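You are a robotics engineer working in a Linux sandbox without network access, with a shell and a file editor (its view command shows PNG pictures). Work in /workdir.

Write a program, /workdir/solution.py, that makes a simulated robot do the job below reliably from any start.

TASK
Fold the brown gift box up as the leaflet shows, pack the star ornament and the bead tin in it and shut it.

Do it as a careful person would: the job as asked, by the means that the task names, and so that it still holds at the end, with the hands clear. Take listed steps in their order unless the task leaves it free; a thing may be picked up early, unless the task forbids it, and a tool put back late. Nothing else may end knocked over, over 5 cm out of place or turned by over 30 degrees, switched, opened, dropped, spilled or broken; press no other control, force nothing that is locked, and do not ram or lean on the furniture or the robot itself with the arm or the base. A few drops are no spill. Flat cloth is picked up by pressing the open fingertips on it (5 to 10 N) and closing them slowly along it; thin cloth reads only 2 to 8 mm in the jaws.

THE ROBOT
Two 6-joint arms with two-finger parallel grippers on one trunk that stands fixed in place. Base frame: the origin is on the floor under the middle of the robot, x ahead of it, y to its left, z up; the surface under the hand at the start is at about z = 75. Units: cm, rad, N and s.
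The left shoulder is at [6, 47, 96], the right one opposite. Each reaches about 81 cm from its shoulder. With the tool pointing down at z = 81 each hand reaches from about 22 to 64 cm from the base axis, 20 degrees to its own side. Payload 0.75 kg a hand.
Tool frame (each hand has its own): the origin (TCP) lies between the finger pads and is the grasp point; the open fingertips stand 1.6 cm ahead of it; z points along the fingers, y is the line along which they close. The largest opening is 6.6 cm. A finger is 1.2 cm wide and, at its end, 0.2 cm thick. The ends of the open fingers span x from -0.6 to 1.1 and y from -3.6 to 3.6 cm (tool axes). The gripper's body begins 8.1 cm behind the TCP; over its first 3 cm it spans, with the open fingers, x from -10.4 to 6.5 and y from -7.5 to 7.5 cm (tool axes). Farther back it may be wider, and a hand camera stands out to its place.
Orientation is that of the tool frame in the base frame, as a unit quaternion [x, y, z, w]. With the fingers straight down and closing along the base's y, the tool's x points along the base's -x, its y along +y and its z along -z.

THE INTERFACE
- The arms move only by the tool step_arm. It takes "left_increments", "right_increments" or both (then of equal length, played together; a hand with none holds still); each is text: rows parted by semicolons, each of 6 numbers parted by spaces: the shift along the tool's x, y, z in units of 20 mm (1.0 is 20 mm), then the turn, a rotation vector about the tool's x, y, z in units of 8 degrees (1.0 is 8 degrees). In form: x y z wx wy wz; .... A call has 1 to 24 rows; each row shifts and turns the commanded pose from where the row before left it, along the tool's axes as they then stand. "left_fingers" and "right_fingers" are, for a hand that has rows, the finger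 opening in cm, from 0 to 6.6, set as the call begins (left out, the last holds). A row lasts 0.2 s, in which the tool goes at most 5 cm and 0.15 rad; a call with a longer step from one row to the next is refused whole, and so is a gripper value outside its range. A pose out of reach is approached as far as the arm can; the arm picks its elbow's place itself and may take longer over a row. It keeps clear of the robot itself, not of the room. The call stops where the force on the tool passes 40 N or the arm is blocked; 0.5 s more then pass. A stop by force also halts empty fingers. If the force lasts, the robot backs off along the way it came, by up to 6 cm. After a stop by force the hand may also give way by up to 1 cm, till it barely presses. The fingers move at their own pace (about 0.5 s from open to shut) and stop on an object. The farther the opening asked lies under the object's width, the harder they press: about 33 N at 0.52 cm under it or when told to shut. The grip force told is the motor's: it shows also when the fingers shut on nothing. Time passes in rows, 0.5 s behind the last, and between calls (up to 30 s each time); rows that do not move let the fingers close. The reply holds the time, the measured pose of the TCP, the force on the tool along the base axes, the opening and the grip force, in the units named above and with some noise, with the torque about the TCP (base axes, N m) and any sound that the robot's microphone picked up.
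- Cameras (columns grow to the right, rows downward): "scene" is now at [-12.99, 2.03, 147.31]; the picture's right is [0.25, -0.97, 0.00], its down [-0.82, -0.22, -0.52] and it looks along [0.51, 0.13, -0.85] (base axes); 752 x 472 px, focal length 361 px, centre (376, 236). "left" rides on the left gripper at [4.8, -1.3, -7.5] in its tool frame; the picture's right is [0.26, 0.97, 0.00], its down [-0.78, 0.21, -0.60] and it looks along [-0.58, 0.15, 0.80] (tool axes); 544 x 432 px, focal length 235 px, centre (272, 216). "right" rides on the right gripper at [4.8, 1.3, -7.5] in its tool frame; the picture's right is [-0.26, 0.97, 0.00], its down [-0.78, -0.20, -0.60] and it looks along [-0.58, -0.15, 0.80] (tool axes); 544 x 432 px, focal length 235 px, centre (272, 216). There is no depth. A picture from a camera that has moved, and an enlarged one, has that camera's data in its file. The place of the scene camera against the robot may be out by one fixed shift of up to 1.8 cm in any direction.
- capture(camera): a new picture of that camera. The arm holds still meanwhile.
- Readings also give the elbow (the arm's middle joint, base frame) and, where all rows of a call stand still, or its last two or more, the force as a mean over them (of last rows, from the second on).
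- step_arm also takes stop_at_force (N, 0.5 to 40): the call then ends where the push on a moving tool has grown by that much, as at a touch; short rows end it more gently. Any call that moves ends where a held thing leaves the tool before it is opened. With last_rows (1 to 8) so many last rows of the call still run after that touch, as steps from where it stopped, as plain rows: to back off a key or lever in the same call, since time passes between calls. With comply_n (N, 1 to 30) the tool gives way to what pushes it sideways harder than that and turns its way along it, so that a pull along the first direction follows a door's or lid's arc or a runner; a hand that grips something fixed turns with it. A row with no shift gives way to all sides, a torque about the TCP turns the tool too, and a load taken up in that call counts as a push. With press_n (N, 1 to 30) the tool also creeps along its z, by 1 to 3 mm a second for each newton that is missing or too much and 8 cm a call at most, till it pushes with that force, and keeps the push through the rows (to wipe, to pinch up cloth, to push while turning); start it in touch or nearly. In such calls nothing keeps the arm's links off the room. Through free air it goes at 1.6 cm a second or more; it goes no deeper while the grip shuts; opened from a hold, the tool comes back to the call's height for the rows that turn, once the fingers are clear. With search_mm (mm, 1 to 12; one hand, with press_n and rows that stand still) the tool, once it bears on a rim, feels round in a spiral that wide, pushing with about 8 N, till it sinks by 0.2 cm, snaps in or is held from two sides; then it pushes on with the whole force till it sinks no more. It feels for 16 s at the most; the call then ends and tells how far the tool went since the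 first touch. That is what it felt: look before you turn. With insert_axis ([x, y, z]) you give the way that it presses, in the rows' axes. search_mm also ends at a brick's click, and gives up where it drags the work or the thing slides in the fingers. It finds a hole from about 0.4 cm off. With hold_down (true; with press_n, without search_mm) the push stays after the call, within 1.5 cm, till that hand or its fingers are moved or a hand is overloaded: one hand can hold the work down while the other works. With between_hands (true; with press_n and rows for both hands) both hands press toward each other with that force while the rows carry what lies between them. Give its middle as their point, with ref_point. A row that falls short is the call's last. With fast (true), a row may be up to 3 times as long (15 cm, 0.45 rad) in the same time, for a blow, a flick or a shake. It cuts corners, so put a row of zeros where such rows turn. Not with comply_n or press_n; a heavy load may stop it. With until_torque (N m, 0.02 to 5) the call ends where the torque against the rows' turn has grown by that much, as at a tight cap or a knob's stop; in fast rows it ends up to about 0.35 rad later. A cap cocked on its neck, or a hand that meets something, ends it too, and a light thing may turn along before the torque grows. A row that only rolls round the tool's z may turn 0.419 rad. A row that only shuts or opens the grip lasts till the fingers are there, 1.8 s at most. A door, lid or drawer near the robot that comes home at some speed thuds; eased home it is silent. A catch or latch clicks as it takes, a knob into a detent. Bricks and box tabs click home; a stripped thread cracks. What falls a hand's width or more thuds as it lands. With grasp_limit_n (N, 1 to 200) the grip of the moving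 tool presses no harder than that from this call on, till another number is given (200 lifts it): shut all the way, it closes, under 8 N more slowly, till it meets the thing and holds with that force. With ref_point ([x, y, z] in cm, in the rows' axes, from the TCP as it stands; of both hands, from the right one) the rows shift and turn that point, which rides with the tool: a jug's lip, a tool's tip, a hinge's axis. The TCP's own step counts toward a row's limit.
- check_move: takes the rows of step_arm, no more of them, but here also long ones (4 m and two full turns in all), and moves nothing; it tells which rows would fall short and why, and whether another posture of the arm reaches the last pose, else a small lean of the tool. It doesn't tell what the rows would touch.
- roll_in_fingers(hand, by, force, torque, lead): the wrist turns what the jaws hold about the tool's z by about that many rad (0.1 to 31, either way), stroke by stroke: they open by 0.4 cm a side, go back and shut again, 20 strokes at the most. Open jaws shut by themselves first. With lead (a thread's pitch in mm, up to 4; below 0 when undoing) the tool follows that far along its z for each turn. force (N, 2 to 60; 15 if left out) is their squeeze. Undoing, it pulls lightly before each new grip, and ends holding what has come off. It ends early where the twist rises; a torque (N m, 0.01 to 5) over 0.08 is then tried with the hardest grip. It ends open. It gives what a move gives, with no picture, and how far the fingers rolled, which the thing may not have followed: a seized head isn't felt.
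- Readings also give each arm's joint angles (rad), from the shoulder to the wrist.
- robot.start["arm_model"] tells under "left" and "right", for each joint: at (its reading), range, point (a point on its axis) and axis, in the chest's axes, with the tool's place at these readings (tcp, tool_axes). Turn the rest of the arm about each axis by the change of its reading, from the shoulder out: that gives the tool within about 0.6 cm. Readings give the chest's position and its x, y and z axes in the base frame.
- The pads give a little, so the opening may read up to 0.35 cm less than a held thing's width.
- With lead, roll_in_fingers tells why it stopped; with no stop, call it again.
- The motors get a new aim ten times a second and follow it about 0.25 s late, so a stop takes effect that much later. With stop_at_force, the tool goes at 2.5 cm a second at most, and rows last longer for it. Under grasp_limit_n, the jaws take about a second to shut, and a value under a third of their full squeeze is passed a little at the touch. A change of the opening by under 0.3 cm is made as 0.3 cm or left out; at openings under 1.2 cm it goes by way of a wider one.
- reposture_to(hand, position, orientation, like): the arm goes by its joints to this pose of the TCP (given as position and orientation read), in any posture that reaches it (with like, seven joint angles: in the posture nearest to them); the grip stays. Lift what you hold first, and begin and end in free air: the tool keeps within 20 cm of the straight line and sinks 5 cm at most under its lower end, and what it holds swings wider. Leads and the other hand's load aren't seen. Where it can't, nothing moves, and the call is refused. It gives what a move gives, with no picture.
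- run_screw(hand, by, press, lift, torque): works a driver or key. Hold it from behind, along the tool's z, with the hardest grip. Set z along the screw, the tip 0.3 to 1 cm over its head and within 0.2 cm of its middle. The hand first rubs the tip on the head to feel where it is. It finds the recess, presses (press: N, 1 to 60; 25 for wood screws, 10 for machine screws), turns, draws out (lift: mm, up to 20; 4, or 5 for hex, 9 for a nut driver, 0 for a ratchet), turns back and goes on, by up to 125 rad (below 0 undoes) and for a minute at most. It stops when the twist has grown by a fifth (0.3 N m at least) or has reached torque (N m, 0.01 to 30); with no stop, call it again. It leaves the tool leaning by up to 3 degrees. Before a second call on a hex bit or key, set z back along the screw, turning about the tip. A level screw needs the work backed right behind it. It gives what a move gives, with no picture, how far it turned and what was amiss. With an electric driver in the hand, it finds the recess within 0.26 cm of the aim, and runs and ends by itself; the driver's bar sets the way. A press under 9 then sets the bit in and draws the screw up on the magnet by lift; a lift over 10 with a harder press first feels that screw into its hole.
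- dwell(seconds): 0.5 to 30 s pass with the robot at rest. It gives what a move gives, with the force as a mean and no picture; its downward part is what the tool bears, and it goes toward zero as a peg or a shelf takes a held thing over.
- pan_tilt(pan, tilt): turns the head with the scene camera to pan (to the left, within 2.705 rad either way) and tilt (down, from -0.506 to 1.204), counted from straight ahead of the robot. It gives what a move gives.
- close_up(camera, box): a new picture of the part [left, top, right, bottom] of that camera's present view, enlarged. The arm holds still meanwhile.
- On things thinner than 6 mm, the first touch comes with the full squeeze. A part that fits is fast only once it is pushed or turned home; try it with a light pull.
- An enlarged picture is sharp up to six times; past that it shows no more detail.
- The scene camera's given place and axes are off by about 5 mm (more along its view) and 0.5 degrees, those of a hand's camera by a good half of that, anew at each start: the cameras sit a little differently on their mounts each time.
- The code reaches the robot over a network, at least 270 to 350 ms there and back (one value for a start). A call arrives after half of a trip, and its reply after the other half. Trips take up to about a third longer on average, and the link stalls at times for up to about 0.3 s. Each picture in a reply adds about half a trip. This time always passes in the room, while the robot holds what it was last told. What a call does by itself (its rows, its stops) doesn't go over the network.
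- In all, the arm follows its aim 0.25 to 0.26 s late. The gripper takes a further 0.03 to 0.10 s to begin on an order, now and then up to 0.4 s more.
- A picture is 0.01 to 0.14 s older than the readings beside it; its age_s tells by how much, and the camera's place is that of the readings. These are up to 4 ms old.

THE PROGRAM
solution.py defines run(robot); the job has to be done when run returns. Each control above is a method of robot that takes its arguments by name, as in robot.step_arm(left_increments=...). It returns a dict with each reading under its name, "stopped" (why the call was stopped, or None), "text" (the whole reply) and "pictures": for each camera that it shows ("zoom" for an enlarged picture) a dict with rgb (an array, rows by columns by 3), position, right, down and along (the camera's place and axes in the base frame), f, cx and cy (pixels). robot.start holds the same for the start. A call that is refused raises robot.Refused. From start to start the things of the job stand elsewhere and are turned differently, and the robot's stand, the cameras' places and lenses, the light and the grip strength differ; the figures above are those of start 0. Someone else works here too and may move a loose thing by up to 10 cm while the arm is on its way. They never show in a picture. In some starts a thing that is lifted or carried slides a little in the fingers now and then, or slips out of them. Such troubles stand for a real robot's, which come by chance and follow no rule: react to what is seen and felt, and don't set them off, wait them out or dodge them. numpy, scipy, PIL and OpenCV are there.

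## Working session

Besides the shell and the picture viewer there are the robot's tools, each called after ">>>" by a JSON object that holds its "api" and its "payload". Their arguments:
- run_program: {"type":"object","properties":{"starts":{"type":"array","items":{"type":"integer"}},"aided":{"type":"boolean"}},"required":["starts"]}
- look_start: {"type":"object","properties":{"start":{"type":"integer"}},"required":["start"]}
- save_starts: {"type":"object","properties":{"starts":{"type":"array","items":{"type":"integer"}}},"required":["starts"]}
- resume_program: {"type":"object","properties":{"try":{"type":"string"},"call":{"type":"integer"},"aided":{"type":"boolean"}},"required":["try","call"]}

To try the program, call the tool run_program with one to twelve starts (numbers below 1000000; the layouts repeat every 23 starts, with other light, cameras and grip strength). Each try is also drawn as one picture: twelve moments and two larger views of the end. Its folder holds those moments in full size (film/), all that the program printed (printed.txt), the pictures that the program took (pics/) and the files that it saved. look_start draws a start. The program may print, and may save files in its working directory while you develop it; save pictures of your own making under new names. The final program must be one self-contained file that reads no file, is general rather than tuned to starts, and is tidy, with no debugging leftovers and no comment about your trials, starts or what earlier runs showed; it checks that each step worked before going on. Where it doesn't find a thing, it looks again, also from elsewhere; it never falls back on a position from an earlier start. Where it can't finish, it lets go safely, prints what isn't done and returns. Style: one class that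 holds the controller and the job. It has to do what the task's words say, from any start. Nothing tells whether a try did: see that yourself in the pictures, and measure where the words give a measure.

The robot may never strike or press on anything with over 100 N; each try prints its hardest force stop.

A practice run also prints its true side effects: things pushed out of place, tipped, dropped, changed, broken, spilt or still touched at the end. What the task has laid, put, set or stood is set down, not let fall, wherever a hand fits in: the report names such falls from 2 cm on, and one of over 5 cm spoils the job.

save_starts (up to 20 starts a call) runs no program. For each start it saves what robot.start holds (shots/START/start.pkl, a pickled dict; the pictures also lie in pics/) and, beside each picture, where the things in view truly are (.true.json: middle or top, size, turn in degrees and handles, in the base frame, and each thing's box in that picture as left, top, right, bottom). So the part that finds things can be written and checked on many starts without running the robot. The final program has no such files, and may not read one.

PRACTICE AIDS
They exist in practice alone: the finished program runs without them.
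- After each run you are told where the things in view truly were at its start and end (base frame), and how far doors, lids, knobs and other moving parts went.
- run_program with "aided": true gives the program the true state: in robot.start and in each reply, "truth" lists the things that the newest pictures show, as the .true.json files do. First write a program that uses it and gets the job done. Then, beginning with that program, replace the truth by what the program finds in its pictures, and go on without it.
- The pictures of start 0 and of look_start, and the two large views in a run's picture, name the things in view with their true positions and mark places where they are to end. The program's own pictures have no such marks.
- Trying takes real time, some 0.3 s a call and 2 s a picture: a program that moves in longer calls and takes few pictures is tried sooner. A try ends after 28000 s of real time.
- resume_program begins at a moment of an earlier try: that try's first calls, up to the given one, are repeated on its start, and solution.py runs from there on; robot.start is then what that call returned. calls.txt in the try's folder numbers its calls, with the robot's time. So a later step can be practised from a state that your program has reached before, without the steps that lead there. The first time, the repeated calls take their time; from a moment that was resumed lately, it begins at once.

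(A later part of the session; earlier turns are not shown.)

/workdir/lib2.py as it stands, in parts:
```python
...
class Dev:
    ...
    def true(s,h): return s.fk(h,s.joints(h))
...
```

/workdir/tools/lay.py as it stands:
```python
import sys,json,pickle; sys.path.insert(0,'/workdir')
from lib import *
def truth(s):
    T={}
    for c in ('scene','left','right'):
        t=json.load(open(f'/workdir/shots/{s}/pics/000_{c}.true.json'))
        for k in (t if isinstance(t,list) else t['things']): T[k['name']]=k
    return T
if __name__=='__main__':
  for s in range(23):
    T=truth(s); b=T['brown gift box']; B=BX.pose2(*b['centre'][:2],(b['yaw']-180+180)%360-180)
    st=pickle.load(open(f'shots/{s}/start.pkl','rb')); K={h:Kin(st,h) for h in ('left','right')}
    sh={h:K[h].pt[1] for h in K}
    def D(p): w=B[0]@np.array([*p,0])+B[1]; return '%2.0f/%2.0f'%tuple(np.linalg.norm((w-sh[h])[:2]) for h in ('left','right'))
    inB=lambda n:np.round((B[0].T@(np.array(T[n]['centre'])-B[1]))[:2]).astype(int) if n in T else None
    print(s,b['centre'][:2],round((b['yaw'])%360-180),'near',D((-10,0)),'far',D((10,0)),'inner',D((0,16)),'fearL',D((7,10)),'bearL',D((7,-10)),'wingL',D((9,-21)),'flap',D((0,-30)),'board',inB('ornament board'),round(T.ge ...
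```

```bash
cd /workdir && cat job7.py dev.py solution.py tools/tips.py tools/mock.py; sed -n 1,20p lib.py; python tools/lay.py
```

```text
from job6 import *
class P7(P6):
    def rec(s,tag,h):
        s.pic('scene'); s.absorb(); c=s.handpic(h); s.absorb(); b=s.truth.get('box',{}); a=s.ang
        if b: s.setbox()
        old=getattr(s,'shown',{}); s.shown=dict(a)
        print(tag,b.get('centre'),b.get('yaw'),b.get('tilt'),' '.join('%s=%.0f'%(k,a[k]) for k in BX.PANELS if k in a and abs(a[k]-old.get(k,0))>.7),'op',s.opening(h),'miss',s.B[0].T@s.miss(h))
        s.n=getattr(s,'n',0)+1; k=s.place(c); cv2.imwrite('r%02d.png'%s.n,c['rgb'][...,::-1])
        pickle.dump(dict(cam={a:k[a] for a in ('position','right','down','along','f','cx','cy','hand','q')},op=s.opening(h),ang=dict(s.ang),B=s.B,truth=s.truth,tag=tag,x=s.x.copy(),mount=s.mount[h]),open('r%02d.pkl'%s.n,'wb'))
    def ear3(s,name,top,h='right'):
        h,f,_=s.earplan(name,top,r=3.6,depth=1.8,hands=[h]); sa=89
        s.travel(h,f(s.ang[name],-3),f=2.5,z=86); s.locate(h); e0=s.ang[name]
        s.settle(h,f(e0,-.7)); s.go(h,f(e0),step=1.5); s.grip(h,0,3,grasp_limit_n=200); B=s.B
        s.go(h,*[f(e,sa=sa) for e in np.linspace(e0,top,12)]); s.r.dwell(seconds=4); s.rec('top',h); s.B=B
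        s.go(h,*[f(e,sa=sa) for e in np.linspace(top,92,6)]); s.go(h,f(91,sa=sa),f(91,sa=sa),f(91,-3,sa=sa),f=2.5,free=True); s.rec('rest',h)
    def backup(s,tilt=25,h='right',o='left',r=1.8,lag=-7):
        A,a=s.B; q,Q=s.goal(o); e=s.W([0,8.3,0])
        def tilted(t): T=rot(A[:,0],-t); return (T@A,T@(a-e)+e),(T@(q-e)+e,T@Q)
        path=[(tilt*(1-k),47*k-2,8*min(1,3*k),lag*min(1,4*k)) for k in np.linspace(0,1,25)]; more=[(0,b,8,lag) for b in np.linspace(45,91,24)]; lid=[(0,85,22,0),(0,72,45,0),(0,66,55,0)]; end=(0,52,28,0)
        def make(g,phi,x):
            def f(t,b,l,fl,r=r):
                s.B=tilted(t)[0]; w=s.on('flap',dict(back=b,lid=l,flap=fl),(x,-28.5-r),(np.sin(np.radians(phi)),np.cos(np.radians(phi))),g); s.B=A,a; return w
            return f,[f(*path[0],7)]+[f(*k) for k in path[::6]+more[::6]+lid],abs(phi)/20+abs(x)/5
        f=s.choose('backup',h,((1,-1),range(-30,31,10),(-3,0,3)),make,balls(o,(q,Q)))
        s.travel(h,f(*path[0],9),f=6.4,z=98); s.fixed=True
        s.go(o,*[tilted(t)[1] for t in np.linspace(0,tilt,6)],turn=4)
        s.go(h,f(*path[0],5.5),f(*path[0]),step=1.5); s.grip(h,0,3,grasp_limit_n=200); s.rec('held',h); assert s.opening(h)>.1
        for P in (path[:9],path[8:17],path[16:]): s.move({h:[f(*k) for k in P],o:[tilted(k[0])[1] for k in P]},step=9,turn=20); s.rec('down',h)
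        for P in (more[:12],more[12:]): s.go(h,*[f(*k) for k in P],step=2.5); s.rec('up',h)
        s.r.dwell(seconds=3); s.rec('top',h)
        s.go(h,*[f(*k) for k in lid],step=2.5); s.r.dwell(seconds=3); s.rec('lid',h); s.go(h,f(*end),step=2.5); s.go(h,f(*end),f(*end),f(*end,8),f=3.5,free=True); s.fixed=False; s.rec('rest',h)
    def wing(s,name,top=158,h='right',r=3.4,depth=1.5):
        gx=1 if name[-1]=='L' else -1; B=s.B; keep=dict(s.ang)
        def make(g,psi):
            z=(-gx*np.sin(np.radians(psi)),np.cos(np.radians(psi)))
            f=lambda w,d=depth:s.on(name,{name:w},(gx*(7.18+r)+z[0]*(d-depth),-26.45+depth+z[1]*(d-depth)),z,g)
            c=clearance(balls(h,f(top))[:13],BX.frames(s.B,s.ang),(name,'flap'))
            return f,[f(0,-3)]+[f(w) for w in np.linspace(0,top,7)]+[f(90,-3)],psi/30+3*max(0,.3-c)
        f=s.choose(name,h,((1,-1),(0,8,16,24,32)),make,balls(other(h),s.goal(other(h))))
        s.travel(h,f(s.ang[name],-3),f=3,z=100); s.locate(h); e0=s.ang[name]
        s.settle(h,f(e0,-.7)); s.go(h,f(e0),step=1.5); s.grip(h,0,3,grasp_limit_n=200)
        P=[f(e) for e in np.linspace(e0,top,12)]; Q=[f(e) for e in np.linspace(top,92,6)]; E=[f(90),f(90),f(90,-3)]
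        s.go(h,*P); s.r.dwell(seconds=4); s.rec('top',h)
        s.go(h,*Q); s.go(h,*E,f=2.5,free=True); s.rec('rest',h)
    def flap(s,top=120,h='right',r=1.8):
        b0,l0,f0=s.ang['back'],s.ang['lid'],s.ang['flap']
        path=[(b0,l0,f0),(b0,l0,30),(b0-2,l0-3,60),(36,3,90),(33,0,top)]; back=[(36,4,95),(b0,l0,72)]
        def make(g,phi,x):
            f=lambda b,l,a,r=r:s.on('flap',dict(back=b,lid=l,flap=a),(x,-28.5-r),(np.sin(np.radians(phi)),np.cos(np.radians(phi))),g)
            return f,[f(*path[0],7)]+[f(*k) for k in path+back]+[f(*back[-1],6)],abs(phi)/30+abs(x)/8
        f=s.choose('flap',h,((1,-1),range(-50,51,10),(-4,-2,0,2,4)),make,balls(other(h),s.goal(other(h))))
        s.travel(h,f(*path[0],7),f=3,z=100); s.locate(h)
        s.settle(h,f(*path[0],5)); s.go(h,f(*path[0]),step=1.5); s.grip(h,0,3,grasp_limit_n=200); s.rec('held',h)
        s.go(h,*[f(*k) for k in path],step=2); s.r.dwell(seconds=3); s.rec('top',h)
        s.go(h,*[f(*k) for k in back],step=2); s.go(h,f(*back[-1]),f(*back[-1]),f(*back[-1],6),f=3,free=True); s.rec('rest',h)
    def pt(s,name,P,**a): R,t=BX.frames((np.eye(3),np.zeros(3)),{**s.ang,**a})[name]; return R@P+t,R
    def lefttool(s):
        def make(g,yaw,turn):
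            def f(P,e=40,F=(0,0,0)): return s.at(P,rot(UP,turn)@rot([1,0,0],e-90)@frame(-UP,rot(UP,yaw)@[0,g,0]),TIP,F)
            return f,[f([0,7.7,5.6]),f([0,12,12]),f([0,6,10],35),f([0,5.5,5.5],55)],abs(turn)/20+(yaw==90)*.5
        return s.choose('tuck','left',((1,-1),(0,90),(-30,-15,0,15,30)),make)
    def close(s,h='right',o='left'):
        L=s.lefttool(); s.lift(o,6,f=2.5); s.travel(o,L([0,10,9]),f=0,z=86); s.locate(o); s.settle(o,L([0,7.75,6.3])); s.go(o,L([0,7.75,5.55]),L([0,7.75,5.5],F=(0,0,-16)),step=1); s.rec('holder',o)
        b0,l0=s.ang['back'],s.ang['lid']; sl=b0+l0
        path=[(b0,l0,11,sl-32,0),(62,12,8.5,25,1.5),(78,16,6,27,2.5),(90,18,4.6,27,4),(91,28,4.3,27,6),(91,40,4.1,None,6),(91,50,4,None,5),(91,60,4,None,4)]
        def make(g,phi):
            def f(b,l,d,e,F,off=0,w=4.8,Fy=0):
                P,R=s.pt('lid',[0,-13.26-d,-off],back=b,lid=l)
                if e is None: e=np.degrees(np.arcsin((P[1]+8.35)/w))
                return s.at(P,rot([1,0,0],90-e)@rot([0,1,0],phi)@frame(-UP,[0,g,0]),TIP+[0,g*w/2,0],F*R[:,2]+[0,Fy,0])
            return f,[f(*path[0],3)]+[f(*k) for k in path],abs(phi)/20
        f=s.choose('push',h,((1,-1),range(-30,31,10)),make); s.f=None
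        s.travel(h,f(*path[0],3.5),f=4.8,z=97); s.locate(h); s.go(h,f(*path[0],.8),free=True)
        for P in (path[:3],path[3:4],path[4:5],path[5:6],path[6:]): s.go(h,*[f(*k) for k in P],step=.6); s.rec('push',h)
        s.go(h,f(*path[-1],Fy=-1.5)); s.go(o,L([0,7.75,5.55]),L([0,11.5,8.6]),L([0,12,12.5]),free=True); s.rec('free',o); ckpt(s,'lean')
        s.tuck(L)
    def tuck(s,L=None,h='right',o='left',r=2.5,top=106):
        L=L or s.lefttool(); s.locate(o,'tuck'); l0,f0=s.ang['lid'],s.ang['flap']; q,Q=s.goal(h); F0=s.load[h]; kf=.005*100/r
        def T(l,a,off=0):
            P,R=s.pt('flap',[0,-28.5-r,-off],lid=l,flap=a); F=kf*max(0,a-f0)*(off==0); u=unit(s.pt('lid',[0,-13.26,0],lid=l)[0]-P)
            F=u*F/(u@R[:,2]); return L(P,35,F),(q,Q,F0-s.V([0,F[1],0])*.8)
        s.settle(o,T(l0,f0,1)[0])
        for P in ([(l0,f0),(l0,(f0+top)/2)],[(l0,top)],[(68,top),(72,top)],[(76,top),(79,top-3)]):
            W=[T(*k) for k in P]; s.move({o:[w[0] for w in W],h:[w[1] for w in W]},step=.5); s.rec('tuck',o)
        s.move({o:[T(79,97,1.5)[0],L([0,10,11],45)],h:[(q,Q,F0)]}); s.rec('let',o)
        D=lambda l,off=0,F=0:L(s.pt('lid',[0,-27,-off],lid=l)[0],55,(0,0,-F))
        s.go(o,D(min(s.ang['lid'],79),1.5),free=True); s.go(o,D(80),D(90,F=5),D(91,F=10),step=.7); s.r.dwell(seconds=4); s.rec('pressed',o)
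        s.go(h,(q,Q),(q-4*Q[:,2],Q),free=True); s.rec('off',o); s.go(o,D(90),D(90,5),free=True); s.rec('done',o); s.r.dwell(seconds=20); s.rec('later',o)
    def tuck(s,L=None,h='right',o='left',r=2.5,top=104,w=2.8):
        L=L or s.lefttool(); s.locate(o); l0,f0=s.ang['lid'],s.ang['flap']; q,Q=s.goal(h); F0=s.load[h]; kf=.005*100/r
        def elev(l):
            P=s.pt('flap',[0,-28.5-r,0],lid=l,flap=top)[0]; C,R=s.pt('lid',[0,-28.5,0],lid=l)
            return np.degrees(np.arcsin(abs((P-C)@R[:,2])/w))*-1+90+(90-l)
        def make(g,turn):
            def T(l,a,off=0):
                P,R=s.pt('flap',[0,-28.5-r,-off],lid=l,flap=a); F=kf*max(0,a-f0)*(off==0); u=unit(s.pt('lid',[0,-13.26,0],lid=l)[0]-P)
                F=u*F/(u@R[:,2])-UP*1.5*(l>l0)
                return s.at(P,rot([1,0,0],elev(l)-90)@rot([0,1,0],turn)@frame(-UP,[0,g,0]),TIP+[0,g*w/2,0],F),(q,Q,F0-s.V([0,F[1],0])*.8)
            return T,[T(*k)[0] for k in ((l0,f0,1.5),(l0,top),(68,top),(79,top))],abs(turn)/20+abs(s.ik(o,*T(l0,top)[0][:2])[0][5]-s.q[o][5])/3
        T=s.choose('tuck',o,((1,-1),range(-30,31,10)),make); print('elev',elev(l0),elev(79))
        s.go(o,T(l0,f0,3)[0],f=w,free=True); s.locate(o); s.settle(o,T(l0,f0,1)[0])
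        for P in ([(l0,f0),(l0,(f0+top)/2)],[(l0,top)],[(62,top),(68,top)],[(73,top)],[(76,top),(79,top-3)]):
            W=[T(*k) for k in P]; s.move({o:[w[0] for w in W],h:[w[1] for w in W]},step=.5); s.rec('tuck',o)
        p,R=s.goal(o); s.move({o:[(p-R[:,2]*1.5,R),(p-R[:,2]*3+2*UP,R)],h:[(q,Q,F0)]}); s.rec('let',o); ckpt(s,'in')
        D=lambda l,off=0,F=0:L(s.pt('lid',[0,-27,-off],lid=l)[0],55,(0,0,-F))
        s.go(o,D(min(s.ang['lid'],79),2.5),f=0,free=True); s.go(o,D(80),D(90,F=5),D(91,F=10),step=.7); s.r.dwell(seconds=4); s.rec('pressed',o)
        s.go(h,(q,Q),(q-4*Q[:,2],Q),free=True); s.rec('off',o); s.go(o,D(90),D(90,5),free=True); s.rec('done',o); s.r.dwell(seconds=20); s.rec('later',o)
    def tuck(s,L=None,h='right',o='left',top=102,w=3.4,e=50):
        L=L or s.lefttool(); s.locate(o); l0,f0=s.ang['lid'],s.ang['flap']; q,Q=s.goal(h); F0=s.load[h]
        reach=lambda l:(w*np.sin(np.radians(180-l-e))-.19)/np.sin(np.radians(top))
        def make(g,turn):
            tool=lambda e:rot([1,0,0],e-90)@rot([0,1,0],turn)@frame(-UP,[0,g,0])
            def T(l,a,r,off=0):
                P,R=s.pt('flap',[0,-28.5-r,-off],lid=l,flap=a); F=.42/r*max(0,a-f0)*(off==0); u=unit(s.pt('lid',[0,-13.26,0],lid=l)[0]-P)
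                F=u*F/(u@R[:,2])-UP*2*(l>l0)
                return s.at(P,tool(e),TIP+[0,g*w/2,0],F),(q,Q,F0-s.V([0,F[1],0])*.8)
            def U(l,e,F,off=0): return s.at(s.pt('lid',[0,-26.2,-off],lid=l)[0],tool(e),TIP-[0,g*w/2,0],(0,0,-F))
            return (T,U),[T(*k)[0] for k in ((l0,f0,2.4,1.5),(l0,top,2.4),(68,top,3),(79,top,2.5))]+[U(80,75,0),U(87,80,0)],abs(turn)/20+abs(s.ik(o,*T(l0,top,2.4)[0][:2])[0][5]-s.q[o][5])/3
        T,U=s.choose('tuck',o,((1,-1),range(-30,31,10)),make)
        s.go(o,T(l0,f0,2.3,3)[0],f=w,free=True); s.locate(o); s.settle(o,T(l0,f0,2.3,1)[0])
        for P in ([(l0,f0,2.3),(l0,(f0+top)/2,2.3),(l0,top,2.3)],[(l,top,reach(l)) for l in (62,68)],[(l,top,reach(l)) for l in (73,77,80)]):
            W=[T(*k) for k in P]; s.move({o:[w[0] for w in W],h:[w[1] for w in W]},step=.5); s.rec('tuck',o)
        s.move({o:[U(80,e+10,2),U(81,75,3)],h:[(q,Q,F0)]},turn=3); s.rec('let',o)
        s.go(o,U(86,80,4),step=.5); s.rec('down',o); s.go(o,U(86,80,0),U(86,80,0,2),free=True); s.rec('off',o); ckpt(s,'in')
        D=lambda l,off=0,F=0:U(l,80,F,off)
        s.go(o,*[s.at([0,5.5,z],s.B[0].T@U(86,80,0)[1],TIP,(0,0,-F)) for z,F in ((8.5,0),(6.5,0),(5.5,5),(5.3,10))],f=0,step=.7); s.r.dwell(seconds=4); s.rec('pressed',o)
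        s.go(h,(q,Q),(q-4*Q[:,2],Q),free=True); s.rec('off',o); s.lift(o,5); s.rec('done',o); s.r.dwell(seconds=20); s.rec('later',o)
from prim import *
import os
class Count:
    def __init__(s,r,n=0): s._r=r; s.n=n; s.start=r.start; s.Refused=r.Refused
    def __getattr__(s,k):
        f=getattr(s._r,k)
        def g(**a): s.n+=1; return f(**a)
        return g
def begin(cls,robot,ck=None):
    d=cls(Count(robot))
    if ck:
        st=pickle.load(open(ck,'rb')); d.r.n=st.pop('calls'); d.__dict__.update(st)
    else:
        for k in HANDS: d.calib(k,robot.start['pictures'][k])
        d.angles(); d.setbox()
    return d
def ckpt(d,name):
    st={k:v for k,v in d.__dict__.items() if k not in ('r','log')}; st['last']={k:v for k,v in d.last.items() if k!='pictures'}; st['calls']=d.r.n
    pickle.dump(st,open(f'ck_{name}.pkl','wb')); print('CKPT',name,'call',d.r.n,'t',d.last['time_s'])
import sys; sys.path.insert(0,'/workdir')
from job7 import *
def run(robot):
    d=begin(P7,robot,'/workdir/runs/054_start0/ck_flap.pkl'); d.ang['back']=38.7
    d.close(); d.park('left'); d.park('right'); d.rec('end','left')
import sys; sys.path.insert(0,'/workdir')
from box import *; import pickle
np.set_printoptions(precision=3,suppress=True,linewidth=200)
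# nominal silhouettes (right cam): for each finger 4 points: far-top, cornerA, cornerB, far-inner
NOM=[np.array([(150,211),(191,185),(200,203),(192,245)],float),np.array([(385,149),(342,146),(342,168),(362,206)],float)]
def corners(c,h):
    g=cv2.GaussianBlur(c['rgb'].astype('f').max(2),(0,0),.6)
    if h=='left': g=g[:,::-1].copy()
    out=[]
    for P in NOM:
        P=P.copy()
        def seg(P,i):
            a,b=P[i],P[i+1]; f=np.linspace(.15,.85,12)[:,None]; d=(b-a)/np.linalg.norm(b-a); n=np.array([d[1],-d[0]])
            if n@(P.mean(0)-(a+b)/2)>0: n=-n
            return a+(b-a)*f,n
        S=[seg(P,i) for i in range(3)]; pts=np.vstack([s[0] for s in S]); nn=np.vstack([np.tile(s[1],(12,1)) for s in S])
        sh=np.array([(x,y) for x in range(-22,23) for y in range(-22,23)],float)
        lg=np.log(g+10)
        sc=np.clip(samp(lg,sh[:,None]+pts+2*nn)-samp(lg,sh[:,None]+pts-2*nn),0,.8).mean(1)
        P+=sh[sc.argmax()]; L=[]
        for i in range(3):
            p,n=seg(P,i); o=np.arange(-5,5.01,.1); pr=samp(g,p[:,None]+n*o[None,:,None])
            k=np.argmax(pr[:,16:]-pr[:,:-16],1)+8; e=p+n*o[k][:,None]
            vx,vy,x0,y0=cv2.fitLine(e.astype('f'),cv2.DIST_HUBER,0,.01,.01).ravel(); L.append(np.array([vy,-vx,vx*y0-vy*x0]))
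        for i in range(2):
            x=np.cross(L[i],L[i+1]); out.append(x[:2]/x[2])
    return np.array(out)
if __name__=='__main__':
  for h in ('left','right'):
    A=[]
    for s in range(23):
        d=pickle.load(open(f'shots/{s}/start.pkl','rb'))
        A.append(corners(d['pictures'][h],h).ravel())
    A=np.array(A); print(h); print(np.median(A,0)); print(A.std(0))
    print(np.linalg.svd(A-A.mean(0))[1])
    m=np.median(A,0).reshape(4,2)
    right=np.array([-.2565,.9665,0]); along=np.array([-.5765,-.153,.8027]); down=np.cross(along,right); pos=np.array([4.82,1.29,-7.45])
    for u in m:
        r=along+right*(u[0]-271.5)/235.4+down*(u[1]-215.5)/235.4
        print([ (pos+r*(z-pos[2])/r[2]).round(2) for z in (1.3,1.6,1.9)])
"""kinematic dry run: python tools/mock.py start"""
import sys,os,pickle,json,runpy; sys.path.insert(0,'/workdir')
import numpy as np
from scipy.spatial.transform import Rotation as Rot
from tools.lay import truth
class Robot:
    class Refused(Exception): pass
    def __init__(s,n):
        s.start=pickle.load(open(f'/workdir/shots/{n}/start.pkl','rb')); s.T=list(truth(n).values()); s.start['truth']=s.T
        s.now={k:v for k,v in s.start.items() if k!='pictures'}; s.now['text']='time_s'; s.t=0
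    def step_arm(s,**a):
        for h in ('left','right'):
            if h+'_increments' in a:
                p=np.array(s.now[h+'_position']); R=Rot.from_quat(s.now[h+'_orientation']); rows=a[h+'_increments'].split(';'); assert len(rows)<=24
                for r in rows:
                    v=np.array(r.split(),float); assert np.linalg.norm(v[:3])<2.5 and np.linalg.norm(v[3:])*8<8.59
                    p=p+R.apply(2*v[:3]); R=R*Rot.from_rotvec(np.radians(8*v[3:]))
                s.now[h+'_position']=p.tolist(); s.now[h+'_orientation']=R.as_quat().tolist()
                if h+'_fingers' in a: assert 0<=a[h+'_fingers']<=6.6; s.now[h+'_opening']=max(.2,a[h+'_fingers'])
        s.t+=len(rows)*.2+.85; return dict(s.now)
    def capture(s,camera): s.t+=.5; return dict(s.now,pictures={camera:s.start['pictures'][camera]})
    def dwell(s,seconds): s.t+=seconds; return dict(s.now)
if __name__=='__main__':
    import lib2; os.makedirs('/tmp/mock',exist_ok=True); os.chdir('/tmp/mock')
    lib2.Dev.locate=lambda s,*a,**k:s.ang.update({k:0 for k in lib2.BX.PANELS if k not in s.ang})
    def rec(s,tag,h):
        v={'rolled':25,'gathered':51,'top':82}.get(tag)
        f=sys._getframe(1).f_locals; name=f['S'].name if 'S' in f else f.get('name')
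        if v: s.ang[name]=v
    lib2.Dev.rec=rec
    for n in sys.argv[1:]:
        r=Robot(int(n)); runpy.run_path('/workdir/solution.py')['run'](r); print('time',r.t)
import numpy as np, cv2, pickle
from scipy.spatial.transform import Rotation as Rot
from scipy.optimize import least_squares
def unit(v):
    v=np.asarray(v,float); return v/np.linalg.norm(v)
def rot(axis,deg): return Rot.from_rotvec(unit(axis)*np.radians(deg)).as_matrix()
def frame(z,y):
    z=unit(z); y=np.asarray(y,float); y=unit(y-z*(y@z)); return np.column_stack([np.cross(y,z),y,z])
def rv(R): return Rot.from_matrix(R).as_rotvec()
class Dev:
    def __init__(s,robot):
        s.r=robot; s.last=robot.start; s.cmd={h:s.read(h) for h in ('left','right')}; s.n=0
    def read(s,h):
        return np.array(s.last[h+'_position'],float), Rot.from_quat(s.last[h+'_orientation']).as_matrix()
    def force(s,h): return np.array(s.last[h+'_ft_force'])
    def rows(s,h,poses):
        p,R=s.cmd[h]; out=[]
        for q,Q in poses:
            out.append(np.r_[R.T@(q-p)/2, np.degrees(rv(R.T@Q))/8]); p,R=q,Q
        return ';'.join(' '.join('%.5f'%v for v in r) for r in out)
0 [42.7, -3.7] -12 near 56/53 far 70/62 inner 53/71 fearL 62/69 bearL 75/52 wingL 84/46 flap 86/34 board [-8 24] 124 star [-12  21] tin [-5 27] dab None []
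1 [50.9, -16.5] 4 near 73/46 far 83/63 inner 65/64 fearL 74/66 bearL 90/57 wingL 100/56 flap 105/47 board [-2 27] 87 star [-7 27] tin [ 2 27] dab None []
2 [44.9, -12.9] 10 near 68/43 far 76/61 inner 57/62 fearL 66/63 bearL 83/54 wingL 94/54 flap 100/44 board [ 0 26] 82 star [-5 27] tin [ 5 25] dab None []
3 [41.7, -22.1] 33 near 79/34 far 77/54 inner 62/47 fearL 67/52 bearL 87/51 wingL 98/56 flap 108/52 board None 0 star [13 26] tin [21 23] dab [-20 -26] []
4 [43.4, -6.1] -14 near 58/51 far 73/61 inner 56/70 fearL 65/68 bearL 77/51 wingL 86/45 flap 88/32 board [-7 24] 103 star [-12  23] tin [-3 25] dab None []
5 [45.4, -0.1] -8 near 54/57 far 69/67 inner 52/75 fearL 61/73 bearL 73/58 wingL 83/52 flap 84/39 board [-9 29] 103 star [-14  28] tin [-5 30] dab None []
6 [48.7, -2.9] 13 near 62/53 far 71/70 inner 52/71 fearL 61/73 bearL 78/63 wingL 88/62 flap 93/52 board [ 7 27] 79 star [ 2 28] tin [11 26] dab None []
7 [46.9, 4.2] -34 near 49/65 far 69/67 inner 58/81 fearL 65/76 bearL 69/57 wingL 75/47 flap 72/36 board None 0 star [-26  12] tin [-18  17] dab None []
8 [48.7, -3.2] -1 near 60/55 far 73/68 inner 55/74 fearL 64/73 bearL 78/60 wingL 88/56 flap 91/44 board [-8 26] 92 star [-13  26] tin [-4 27] dab None []
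9 [42.7, -0.6] -21 near 52/57 far 69/63 inner 54/75 fearL 62/71 bearL 71/53 wingL 80/44 flap 80/32 board None 0 star [-14  22] tin [-5 25] dab None []
10 [46.0, -7.4] 14 near 64/48 far 72/65 inner 53/66 fearL 62/68 bearL 79/58 wingL 90/58 flap 96/48 board [11 25] 78 star [ 6 26] tin [15 24] dab None []
11 [44.2, -23.8] 22 near 80/35 far 82/55 inner 65/50 fearL 72/54 bearL 91/51 wingL 103/55 flap 110/50 board None 0 star [11 26] tin [19 21] dab [-18 -31] []
12 [42.5, 2.9] -29 near 48/61 far 67/64 inner 54/78 fearL 61/73 bearL 68/53 wingL 75/44 flap 74/32 board None 0 star [-15  23] tin [-7 28] dab None []
13 [48.4, -24.7] 46 near 87/39 far 81/57 inner 68/45 fearL 72/53 bearL 92/58 wingL 102/65 flap 113/64 board [15 29] 59 star [19 26] tin [11 31] dab [-28 -14] [array([-22, -22])]
14 [42.9, -14.9] 30 near 73/39 far 73/59 inner 56/54 fearL 63/58 bearL 82/55 wingL 94/58 flap 102/52 board [17 18] 60 star [13 20] tin [21 16] dab None []
15 [48.1, -17.0] 12 near 74/43 far 81/61 inner 62/60 fearL 71/62 bearL 89/55 wingL 99/56 flap 105/48 board None 0 star [ 4 26] tin [13 24] dab None []
16 [50.5, -13.9] 2 near 70/48 far 81/64 inner 63/66 fearL 72/67 bearL 88/57 wingL 98/56 flap 102/46 board [ 0 28] 82 star [-5 29] tin [ 5 28] dab None []
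17 [42.8, -9.6] 29 near 68/43 far 69/62 inner 52/59 fearL 59/62 bearL 78/58 wingL 89/60 flap 97/53 board [20 23] 60 star [16 25] tin [24 20] dab None []
18 [44.8, -3.0] -21 near 55/56 far 72/63 inner 57/74 fearL 65/71 bearL 75/53 wingL 83/45 flap 83/32 board None 0 star [-10  25] tin [-1 29] dab None []
19 [45.6, 3.5] 12 near 54/57 far 64/72 inner 46/75 fearL 55/76 bearL 71/64 wingL 82/62 flap 86/50 board [ 4 25] 73 star [ 0 27] tin [ 9 24] dab None []
20 [45.8, -7.6] 0 near 62/49 far 74/64 inner 55/68 fearL 65/68 bearL 80/55 wingL 90/52 flap 93/41 board [ 2 27] 85 star [-3 27] tin [ 7 26] dab None []
21 [44.9, -3.4] 18 near 61/50 far 68/67 inner 49/68 fearL 57/70 bearL 76/61 wingL 86/60 flap 92/50 board [11 24] 73 star [ 6 26] tin [15 23] dab None []
22 [43.1, -4.7] 35 near 64/47 far 65/66 inner 48/62 fearL 54/66 bearL 74/62 wingL 85/64 flap 94/57 board [19 20] 40 star [16 24] tin [22 16] dab None []
```

View /workdir/start0/pics/000_scene.png

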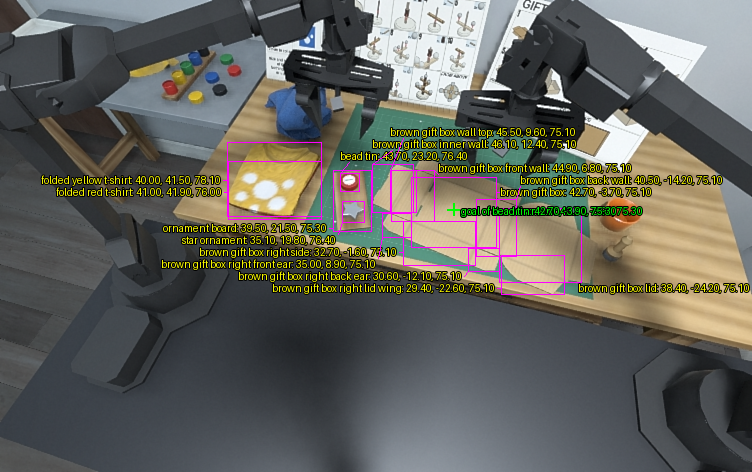

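```bash
cd /workdir && cat tools/lay.py tools/top.py tools/ov.py tools/mont.py; ls shots/0 shots/0/pics; python -c "
import pickle
d=pickle.load(open('shots/0/start.pkl','rb'))
print(d.keys())
for k,v in d['pictures'].items(): print(k,{a:b for a,b in v.items() if a!='rgb'})
"; python -c "
import json,glob
for t in json.load(open(glob.glob('/workdir/shots/0/pics/*scene*.true.json')[0])): print(t)
" | cut -c1-330 | head -50
```

```text
import sys,json,pickle; sys.path.insert(0,'/workdir')
from lib import *
def truth(s):
    T={}
    for c in ('scene','left','right'):
        t=json.load(open(f'/workdir/shots/{s}/pics/000_{c}.true.json'))
        for k in (t if isinstance(t,list) else t['things']): T[k['name']]=k
    return T
if __name__=='__main__':
  for s in range(23):
    T=truth(s); b=T['brown gift box']; B=BX.pose2(*b['centre'][:2],(b['yaw']-180+180)%360-180)
    st=pickle.load(open(f'shots/{s}/start.pkl','rb')); K={h:Kin(st,h) for h in ('left','right')}
    sh={h:K[h].pt[1] for h in K}
    def D(p): w=B[0]@np.array([*p,0])+B[1]; return '%2.0f/%2.0f'%tuple(np.linalg.norm((w-sh[h])[:2]) for h in ('left','right'))
    inB=lambda n:np.round((B[0].T@(np.array(T[n]['centre'])-B[1]))[:2]).astype(int) if n in T else None
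    print(s,b['centre'][:2],round((b['yaw'])%360-180),'near',D((-10,0)),'far',D((10,0)),'inner',D((0,16)),'fearL',D((7,10)),'bearL',D((7,-10)),'wingL',D((9,-21)),'flap',D((0,-30)),'board',inB('ornament board'),round(T.get('ornament board',b)['yaw']-b['yaw'])%180,'star',inB('star ornament'),'tin',inB('bead tin'),'dab',inB('paint dabber'),[inB(n) for n in T if 'beaker' in n])
import sys,pickle,numpy as np,cv2
sys.path.insert(0,'/workdir')
import box as BX
ims=[]
for n in map(int,sys.argv[2:]):
    c=pickle.load(open(f'/workdir/shots/{n}/start.pkl','rb'))['pictures']['scene']
    for k in ('position','right','down','along'): c[k]=np.array(c[k])
    s=3.2
    X,Y=np.meshgrid(np.arange(85,10,-1/s),np.arange(50,-70,-1/s),indexing='ij')
    uv=BX.proj(c,np.stack([X,Y,X*0+75],-1)); im=cv2.remap(c['rgb'],uv[...,0].astype('f'),uv[...,1].astype('f'),cv2.INTER_LINEAR).copy()
    for x in range(20,85,10):
        for y in range(-60,50,10): cv2.circle(im,(int((50-y)*s),int((85-x)*s)),1 if (x,y)!=(40,0) else 3,(255,0,255),-1)
    cv2.putText(im,str(n),(5,20),0,.7,(255,255,0),2); ims.append(im)
while len(ims)%4: ims.append(ims[0]*0)
cv2.imwrite(sys.argv[1],np.vstack([np.hstack(ims[i:i+4]) for i in range(0,len(ims),4)])[...,::-1])
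"""overlay of the model on recorded hand pictures: ov.py run n1 n2 ..."""
import sys,pickle; sys.path.insert(0,'/workdir')
import numpy as np,cv2,box as BX
out=[]
for n in sys.argv[2:]:
    d=pickle.load(open(f'{sys.argv[1]}/r{int(n):02d}.pkl','rb')); c=dict(d['cam'],rgb=cv2.imread(f'{sys.argv[1]}/r{int(n):02d}.png'))
    im=BX.draw(BX.frames(d['B'],d['ang']),c,1.5); cv2.putText(im,d['tag'],(5,20),0,.7,(0,255,255),2); out.append(im)
while len(out)%2: out.append(out[0]*0)
cv2.imwrite('m.png',np.vstack([np.hstack(out[i:i+2]) for i in range(0,len(out),2)]))
import sys
from PIL import Image
# usage: mont.py out ncols [rot] files...
out=sys.argv[1]; n=int(sys.argv[2]); fs=sys.argv[3:]
rot=0
if fs[0]=='rot': rot=180; fs=fs[1:]
a=[Image.open(f).convert('RGB').rotate(rot) for f in fs]
w=max(i.width for i in a); h=max(i.height for i in a)
im=Image.new('RGB',(w*n,h*((len(a)+n-1)//n)))
for k,i in enumerate(a): im.paste(i,((k%n)*w,(k//n)*h))
im.save(out)
shots/0:
pics
start.pkl

shots/0/pics:
000_left.json
000_left.png
000_left.true.json
000_right.json
000_right.png
000_right.true.json
000_scene.json
000_scene.png
000_scene.true.json
dict_keys(['stopped', 'text', 'time_s', 'left_position', 'left_orientation', 'left_ft_force', 'left_torque', 'left_opening', 'left_grasp_force', 'left_joint angles', 'left_elbow', 'right_position', 'right_orientation', 'right_ft_force', 'right_torque', 'right_opening', 'right_grasp_force', 'right_joint angles', 'right_elbow', 'chest position', 'chest axes', 'head pan, tilt', 'pictures', 'arm_model'])
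scene {'position': array([-12.99,   2.03, 147.31]), 'right': array([ 0.2545, -0.9671,  0.    ]), 'down': array([-0.8237, -0.2168, -0.5239]), 'along': array([ 0.5067,  0.1333, -0.8518]), 'f': 361.1, 'cx': 376.0, 'cy': 236.0, 'age_s': 0.091}
right {'position': array([ 23.05,  -5.9 , 115.41]), 'right': array([ 0.248 ,  0.9685, -0.0225]), 'down': array([ 0.7849, -0.1873,  0.5907]), 'along': array([ 0.5679, -0.1642, -0.8066]), 'f': 235.4, 'cx': 272.0, 'cy': 216.0, 'age_s': 0.085}
left {'position': array([ 25.69,  16.77, 114.75]), 'right': array([-0.2534,  0.9672,  0.0168]), 'down': array([0.7845, 0.1953, 0.5886]), 'along': array([ 0.566 ,  0.1623, -0.8082]), 'f': 235.4, 'cx': 272.0, 'cy': 216.0, 'age_s': 0.111}
time_s
things
```

```bash
cd /workdir && python tools/top.py m.png 0 1 3 6 7 11 12 13 14 16 19 22 && python -c "
import json
for t in json.load(open('/workdir/shots/0/pics/000_scene.true.json'))['things']: print(t)
" | cut -c1-260 | head -40
```

```text
{'name': 'brown gift box', 'centre': [42.7, -3.7, 75.1], 'size': [15.3, 16.3, 0.3], 'yaw': 168.0, 'tilt': 0, 'foot_top_z': [75.0, 75.3], 'box': [411, 177, 496, 247]}
{'name': 'star ornament', 'centre': [35.1, 19.8, 76.4], 'size': [5.5, 5.2, 1.7], 'yaw': -58.0, 'tilt': 0, 'foot_top_z': [75.6, 77.3], 'box': [342, 201, 364, 222]}
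{'name': 'brown gift box inside', 'top': [42.7, -3.9, 75.3], 'size': [12.6, 12.6], 'yaw': 168.0}
{'name': 'bead tin', 'centre': [43.7, 23.2, 76.4], 'size': [4.8, 4.8, 1.7], 'yaw': -68.0, 'tilt': 0, 'foot_top_z': [75.6, 77.3], 'box': [340, 173, 359, 191]}
{'name': 'brown gift box right back ear', 'centre': [30.6, -12.1, 75.1], 'handles': [[30.5, -14.3, 75.1]], 'moves': 'turns', 'axis': [-0.98, 0.21, 0.0], 'pivot': [31.1, -9.3, 75.1], 'now': 0.0, 'shut_open': [90.0, 0.0], 'box': [468, 248, 499, 271]}
{'name': 'ornament board', 'centre': [39.5, 21.5, 75.3], 'size': [8.0, 18.0, 0.6], 'yaw': -68.0, 'tilt': 0, 'foot_top_z': [75.0, 75.6], 'box': [333, 170, 371, 231]}
{'name': 'brown gift box right side', 'centre': [32.7, -1.6, 75.1], 'moves': 'turns', 'axis': [0.21, 0.98, 0.0], 'pivot': [35.3, -2.2, 75.1], 'now': -0.0, 'shut_open': [90.0, 0.0], 'box': [403, 221, 475, 265]}
{'name': 'brown gift box right front ear', 'centre': [35.0, 8.9, 75.1], 'handles': [[35.9, 11.0, 75.1]], 'moves': 'turns', 'axis': [0.98, -0.21, 0.0], 'pivot': [34.3, 6.0, 75.1], 'now': -0.0, 'shut_open': [90.0, 0.0], 'box': [382, 213, 411, 237]}
{'name': 'brown gift box back wall', 'centre': [40.5, -14.2, 75.1], 'moves': 'turns', 'axis': [-0.98, 0.21, 0.0], 'pivot': [41.1, -11.7, 75.1], 'now': -0.0, 'shut_open': [90.0, 0.0], 'box': [476, 199, 516, 256]}
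{'name': 'brown gift box inner wall', 'centre': [46.1, 12.4, 75.1], 'handles': [[46.5, 14.0, 75.1]], 'moves': 'turns', 'axis': [0.98, -0.21, 0.0], 'pivot': [45.6, 9.9, 75.1], 'now': 0.0, 'shut_open': [90.0, 0.0], 'box': [372, 164, 413, 212]}
{'name': 'brown gift box right lid wing', 'centre': [29.4, -22.6, 75.1], 'handles': [[27.7, -23.5, 75.1]], 'moves': 'turns', 'axis': [0.21, 0.98, 0.0], 'pivot': [31.4, -22.7, 75.1], 'now': 0.0, 'shut_open': [90.0, 0.0], 'box': [501, 255, 564, 294]}
{'name': 'brown gift box wall top', 'centre': [45.5, 9.6, 75.1], 'moves': 'turns', 'axis': [0.98, -0.21, 0.0], 'pivot': [45.5, 9.2, 75.1], 'now': -0.0, 'shut_open': [90.0, 0.0], 'box': [390, 170, 416, 212]}
{'name': 'brown gift box front wall', 'centre': [44.9, 6.8, 75.1], 'moves': 'turns', 'axis': [0.98, -0.21, 0.0], 'pivot': [44.4, 4.3, 75.1], 'now': -0.0, 'shut_open': [90.0, 0.0], 'box': [391, 170, 434, 221]}
{'name': 'folded yellow t-shirt', 'centre': [40.0, 41.5, 78.1], 'size': [18.9, 22.9, 2.1], 'yaw': -89.0, 'tilt': 0, 'foot_top_z': [77.1, 79.2], 'box': [227, 142, 321, 216]}
{'name': 'brown gift box lid', 'centre': [38.4, -24.2, 75.1], 'moves': 'turns', 'axis': [-0.98, 0.21, 0.0], 'pivot': [40.0, -16.7, 75.1], 'now': 0.0, 'shut_open': [90.0, 0.0], 'box': [499, 208, 581, 282]}
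{'name': 'folded red t-shirt', 'centre': [41.0, 41.9, 76.0], 'size': [18.9, 22.9, 2.1], 'yaw': -91.0, 'tilt': 0, 'foot_top_z': [74.8, 77.2], 'box': [228, 161, 321, 219]}
```

View /workdir/m.png

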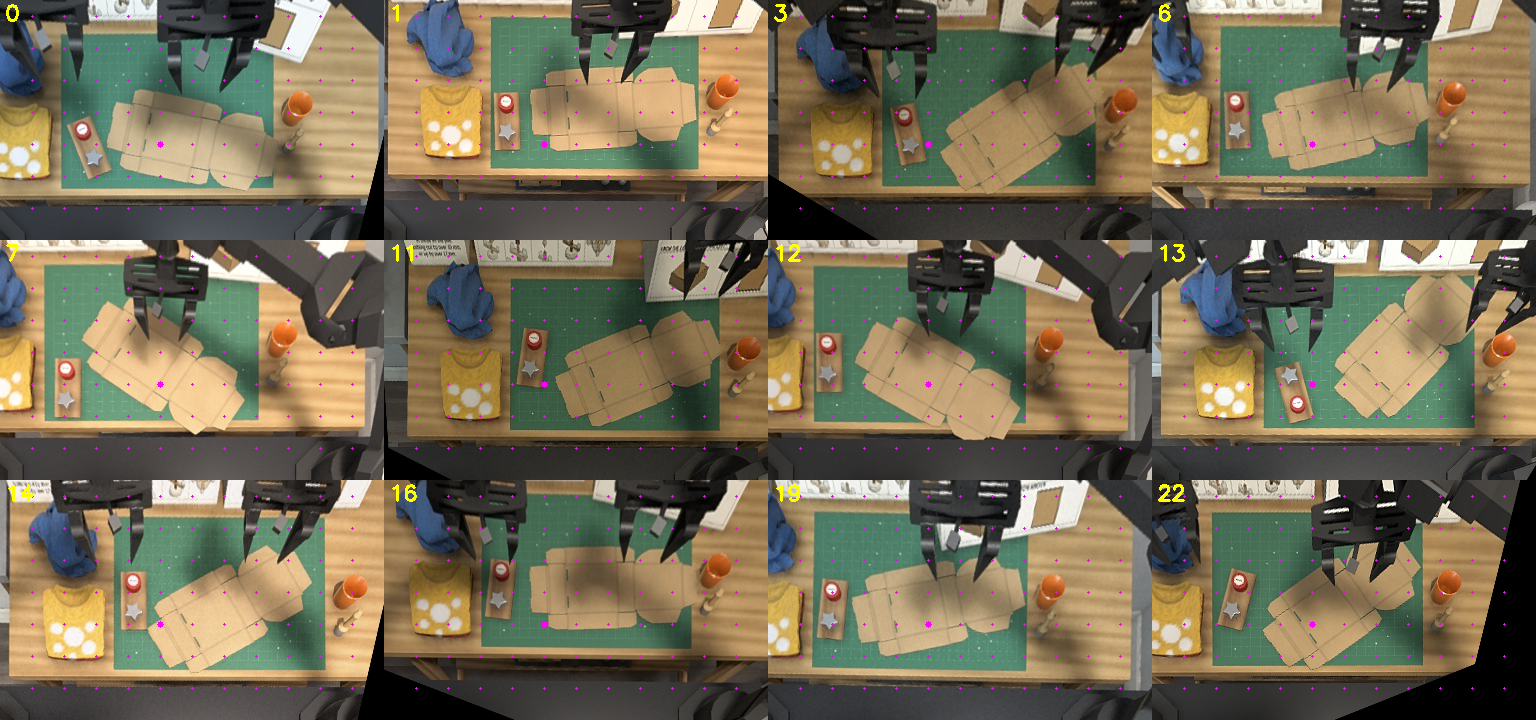

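```bash
cd /workdir && python - <<'E'
import pickle,numpy as np,arm
from tools.lay import truth
from scipy.spatial.transform import Rotation as Rot
np.set_printoptions(precision=2,suppress=True,linewidth=200)
import os
print(sorted(os.listdir('shots'),key=int))
for s in range(23):
    d=pickle.load(open(f'shots/{s}/start.pkl','rb')); T=truth(s)
    out=[]
    for h in ('left','right'):
        q=arm.ik(h,np.array(d[h+'_position']),Rot.from_quat(d[h+'_orientation']).as_matrix())[0]
        out.append(np.abs(arm.fk(h,q,True)[2][2]-d[h+'_elbow']).max())
    c=d['pictures']['scene']
    print(s,T['brown gift box']['foot_top_z'],d['chest position'],np.array(out),c['position'],c['f'],d['head pan, tilt'],d['pictures']['left']['f'],np.round(d['left_position']),np.round(d['right_position']))
names={}
for s in range(23):
    for n,t in truth(s).items():
        if 'gift box' not in n: names.setdefault(n,[]).append((t['centre'][0],t['centre'][1],t['foot_top_z'][1],*t['size'][:2]) if 'foot_top_z' in t else (0,0,0,0,0))
for n,v in names.items(): v=np.array(v); print(n,len(v),v.min(0),v.max(0))
E
grep -h TEXT runs/0[345]*/printed.txt | cut -c1-200 | sed 's/[0-9.]\+/N/g' | sort | uniq -c | sort -rn | head -20
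```

```text
['0', '1', '2', '3', '4', '5', '6', '7', '8', '9', '10', '11', '12', '13', '14', '15', '16', '17', '18', '19', '20', '21', '22']
0 [75.0, 75.3] [-0.02, 0.0, 96.01] [0.04 0.07] [-12.99   2.03 147.31] 361.1 [0.257, 1.019] 235.4 [ 30.  18. 107.] [ 28.  -7. 108.]
1 [75.0, 75.3] [-0.01, -0.0, 96.0] [0.06 0.02] [-12.86   0.46 147.19] 379.8 [0.059, 1.033] 235.4 [ 34.  70. 105.] [ 33. -13. 103.]
2 [75.0, 75.3] [-0.01, 0.01, 95.99] [0.04 0.02] [-12.93  -1.7  147.29] 326.4 [-0.215, 1.021] 235.4 [ 33.  13. 103.] [ 27. -11. 107.]
3 [75.0, 75.3] [-0.01, 0.01, 95.98] [0.04 0.05] [-12.47  -4.92 149.27] 307.3 [-0.539, 0.798] 235.4 [ 28.   5. 107.] [ 38. -31. 100.]
4 [75.0, 75.3] [-0.01, 0.01, 96.0] [0.05 0.01] [-11.02  -0.25 149.43] 285.5 [-0.026, 0.78] 235.4 [46. 29. 99.] [ 28.  -7. 105.]
5 [75.0, 75.3] [0.0, -0.01, 96.0] [0.06 0.1 ] [-13.2    0.81 146.92] 307.7 [0.106, 1.07] 235.4 [ 34.  30. 106.] [ 29.  -1. 104.]
6 [75.0, 75.3] [0.01, 0.01, 96.01] [0.02 0.04] [-13.28   0.98 146.86] 332.6 [0.131, 1.077] 235.4 [44. 32. 99.] [ 34. -10. 103.]
7 [75.0, 75.3] [-0.0, 0.01, 96.0] [0.03 0.06] [-12.9   -0.51 147.16] 374.2 [-0.065, 1.037] 235.4 [ 31.  36. 106.] [35. -1. 95.]
8 [75.0, 75.3] [0.01, -0.01, 96.01] [0.04 0.03] [-12.4   -1.01 147.71] 287.5 [-0.122, 0.97] 235.4 [36. 22. 99.] [35. -3. 95.]
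9 [75.0, 75.3] [-0.0, 0.0, 96.0] [0.01 0.08] [-13.42  -1.08 146.75] 361.3 [-0.148, 1.091] 235.4 [ 38.  28. 108.] [35. -1. 95.]
10 [75.0, 75.3] [0.01, 0.0, 96.0] [0.02 0.05] [-13.21   2.15 147.15] 353.6 [0.281, 1.04] 235.4 [ 31.  17. 107.] [ 34.  -9. 103.]
11 [75.0, 75.3] [-0.0, 0.0, 95.99] [0.02 0.06] [-12.98  -3.91 148.03] 376.8 [-0.469, 0.932] 235.4 [ 37.  65. 104.] [ 40. -33. 104.]
12 [75.0, 75.3] [-0.02, -0.01, 96.0] [0.05 0.03] [-13.1    0.5  146.98] 368.1 [0.068, 1.061] 235.4 [ 33.  37. 103.] [35. -3. 97.]
13 [75.0, 75.3] [-0.0, 0.01, 96.0] [0.04 0.04] [-11.32   0.59 149.  ] 360.9 [0.063, 0.826] 235.4 [ 28.   5. 105.] [ 37. -37.  99.]
14 [75.0, 75.3] [-0.0, 0.0, 96.01] [0.04 0.04] [-13.32   1.66 146.94] 378.9 [0.222, 1.068] 235.4 [ 34.  10. 103.] [ 37. -19. 100.]
15 [75.0, 75.3] [0.01, 0.0, 96.01] [0.07 0.04] [-10.51   0.54 150.35] 336.5 [0.052, 0.688] 235.4 [ 28.   7. 105.] [ 42. -24. 100.]
16 [75.0, 75.3] [-0.0, 0.01, 96.01] [0.03 0.06] [-11.75  -3.44 149.28] 373.7 [-0.367, 0.796] 235.4 [ 34.  11. 103.] [ 30. -18. 107.]
17 [75.0, 75.3] [-0.01, -0.0, 96.01] [0.03 0.05] [-11.14  -1.15 149.33] 296.5 [-0.119, 0.791] 235.4 [38. 17. 99.] [ 27.  -9. 107.]
18 [75.0, 75.3] [0.01, -0.01, 95.99] [0.06 0.05] [-13.61   2.96 147.04] 309.3 [0.396, 1.054] 235.4 [ 36.  22. 107.] [34. -9. 98.]
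19 [75.0, 75.3] [0.01, 0.01, 95.98] [0.04 0.05] [-13.57  -1.27 146.66] 328.8 [-0.176, 1.105] 235.4 [ 44.  36. 103.] [ 28.  -6. 105.]
20 [75.0, 75.3] [-0.02, -0.01, 95.98] [0.07 0.04] [-13.21   3.19 147.47] 334.9 [0.403, 0.998] 235.4 [38. 17. 98.] [ 33. -13. 104.]
21 [75.0, 75.3] [-0.0, 0.01, 96.02] [0.04 0.02] [-11.2    1.16 149.24] 338.9 [0.12, 0.799] 235.4 [ 40.  32. 101.] [ 28.  -6. 106.]
22 [75.0, 75.3] [-0.0, -0.01, 96.0] [0.05 0.03] [-11.74   3.57 149.37] 371.6 [0.379, 0.787] 235.4 [38. 29. 99.] [ 28.  -7. 106.]
star ornament 23 [32.1  4.  77.3  5.5  5.2] [46.3 30.5 77.3  5.5  5.2]
bead tin 23 [33.5  2.8 77.3  4.8  4.8] [55.6 30.5 77.3  4.8  4.8]
ornament board 16 [37.9  5.9 75.6  8.  18. ] [50.2 29.6 75.6  8.  18. ]
folded yellow t-shirt 16 [40.  26.5 79.2 18.9 22.9] [45.  46.5 79.2 18.9 22.9]
folded red t-shirt 14 [41.  27.  77.2 18.9 22.9] [46.  47.  77.2 18.9 22.9]
paint dabber 3 [ 39.  -59.5  82.8   3.2   3.2] [ 39.  -54.5  82.8   3.2   3.2]
blue t-shirt 3 [0 0 0 0 0] [0 0 0 0 0]
orange beaker 1 [ 49.  -56.   79.5   7.2   7. ] [ 49.  -56.   79.5   7.2   7. ]
     21 TEXT ["right hand out of reach, approached as far as the arm can: row N (row N: the arm would meet the robot's body; short by N cm and N rad)"]
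      2 TEXT ['stopped in row N (left hand): the force on the tool passed its limit at N N (the readings are from after the stop); the commanded pose is now the measured one']
      2 TEXT ['right hand out of reach, approached as far as the arm can: row N (row N: the arm would meet the other arm; short by N cm and N rad)']
      2 TEXT ['heard: click, click']
      2 TEXT ["left hand out of reach, approached as far as the arm can: row N (row N: the arm can't take that pose from this posture; short by N cm and N rad)"]
      1 TEXT ['stopped in row N (right hand): the held thing left the tool; the commanded pose is now the measured one']
      1 TEXT ['stopped in row N (right hand): the force on the tool passed its limit at N N (the readings are from after the stop); the commanded pose is now the measured one']
```

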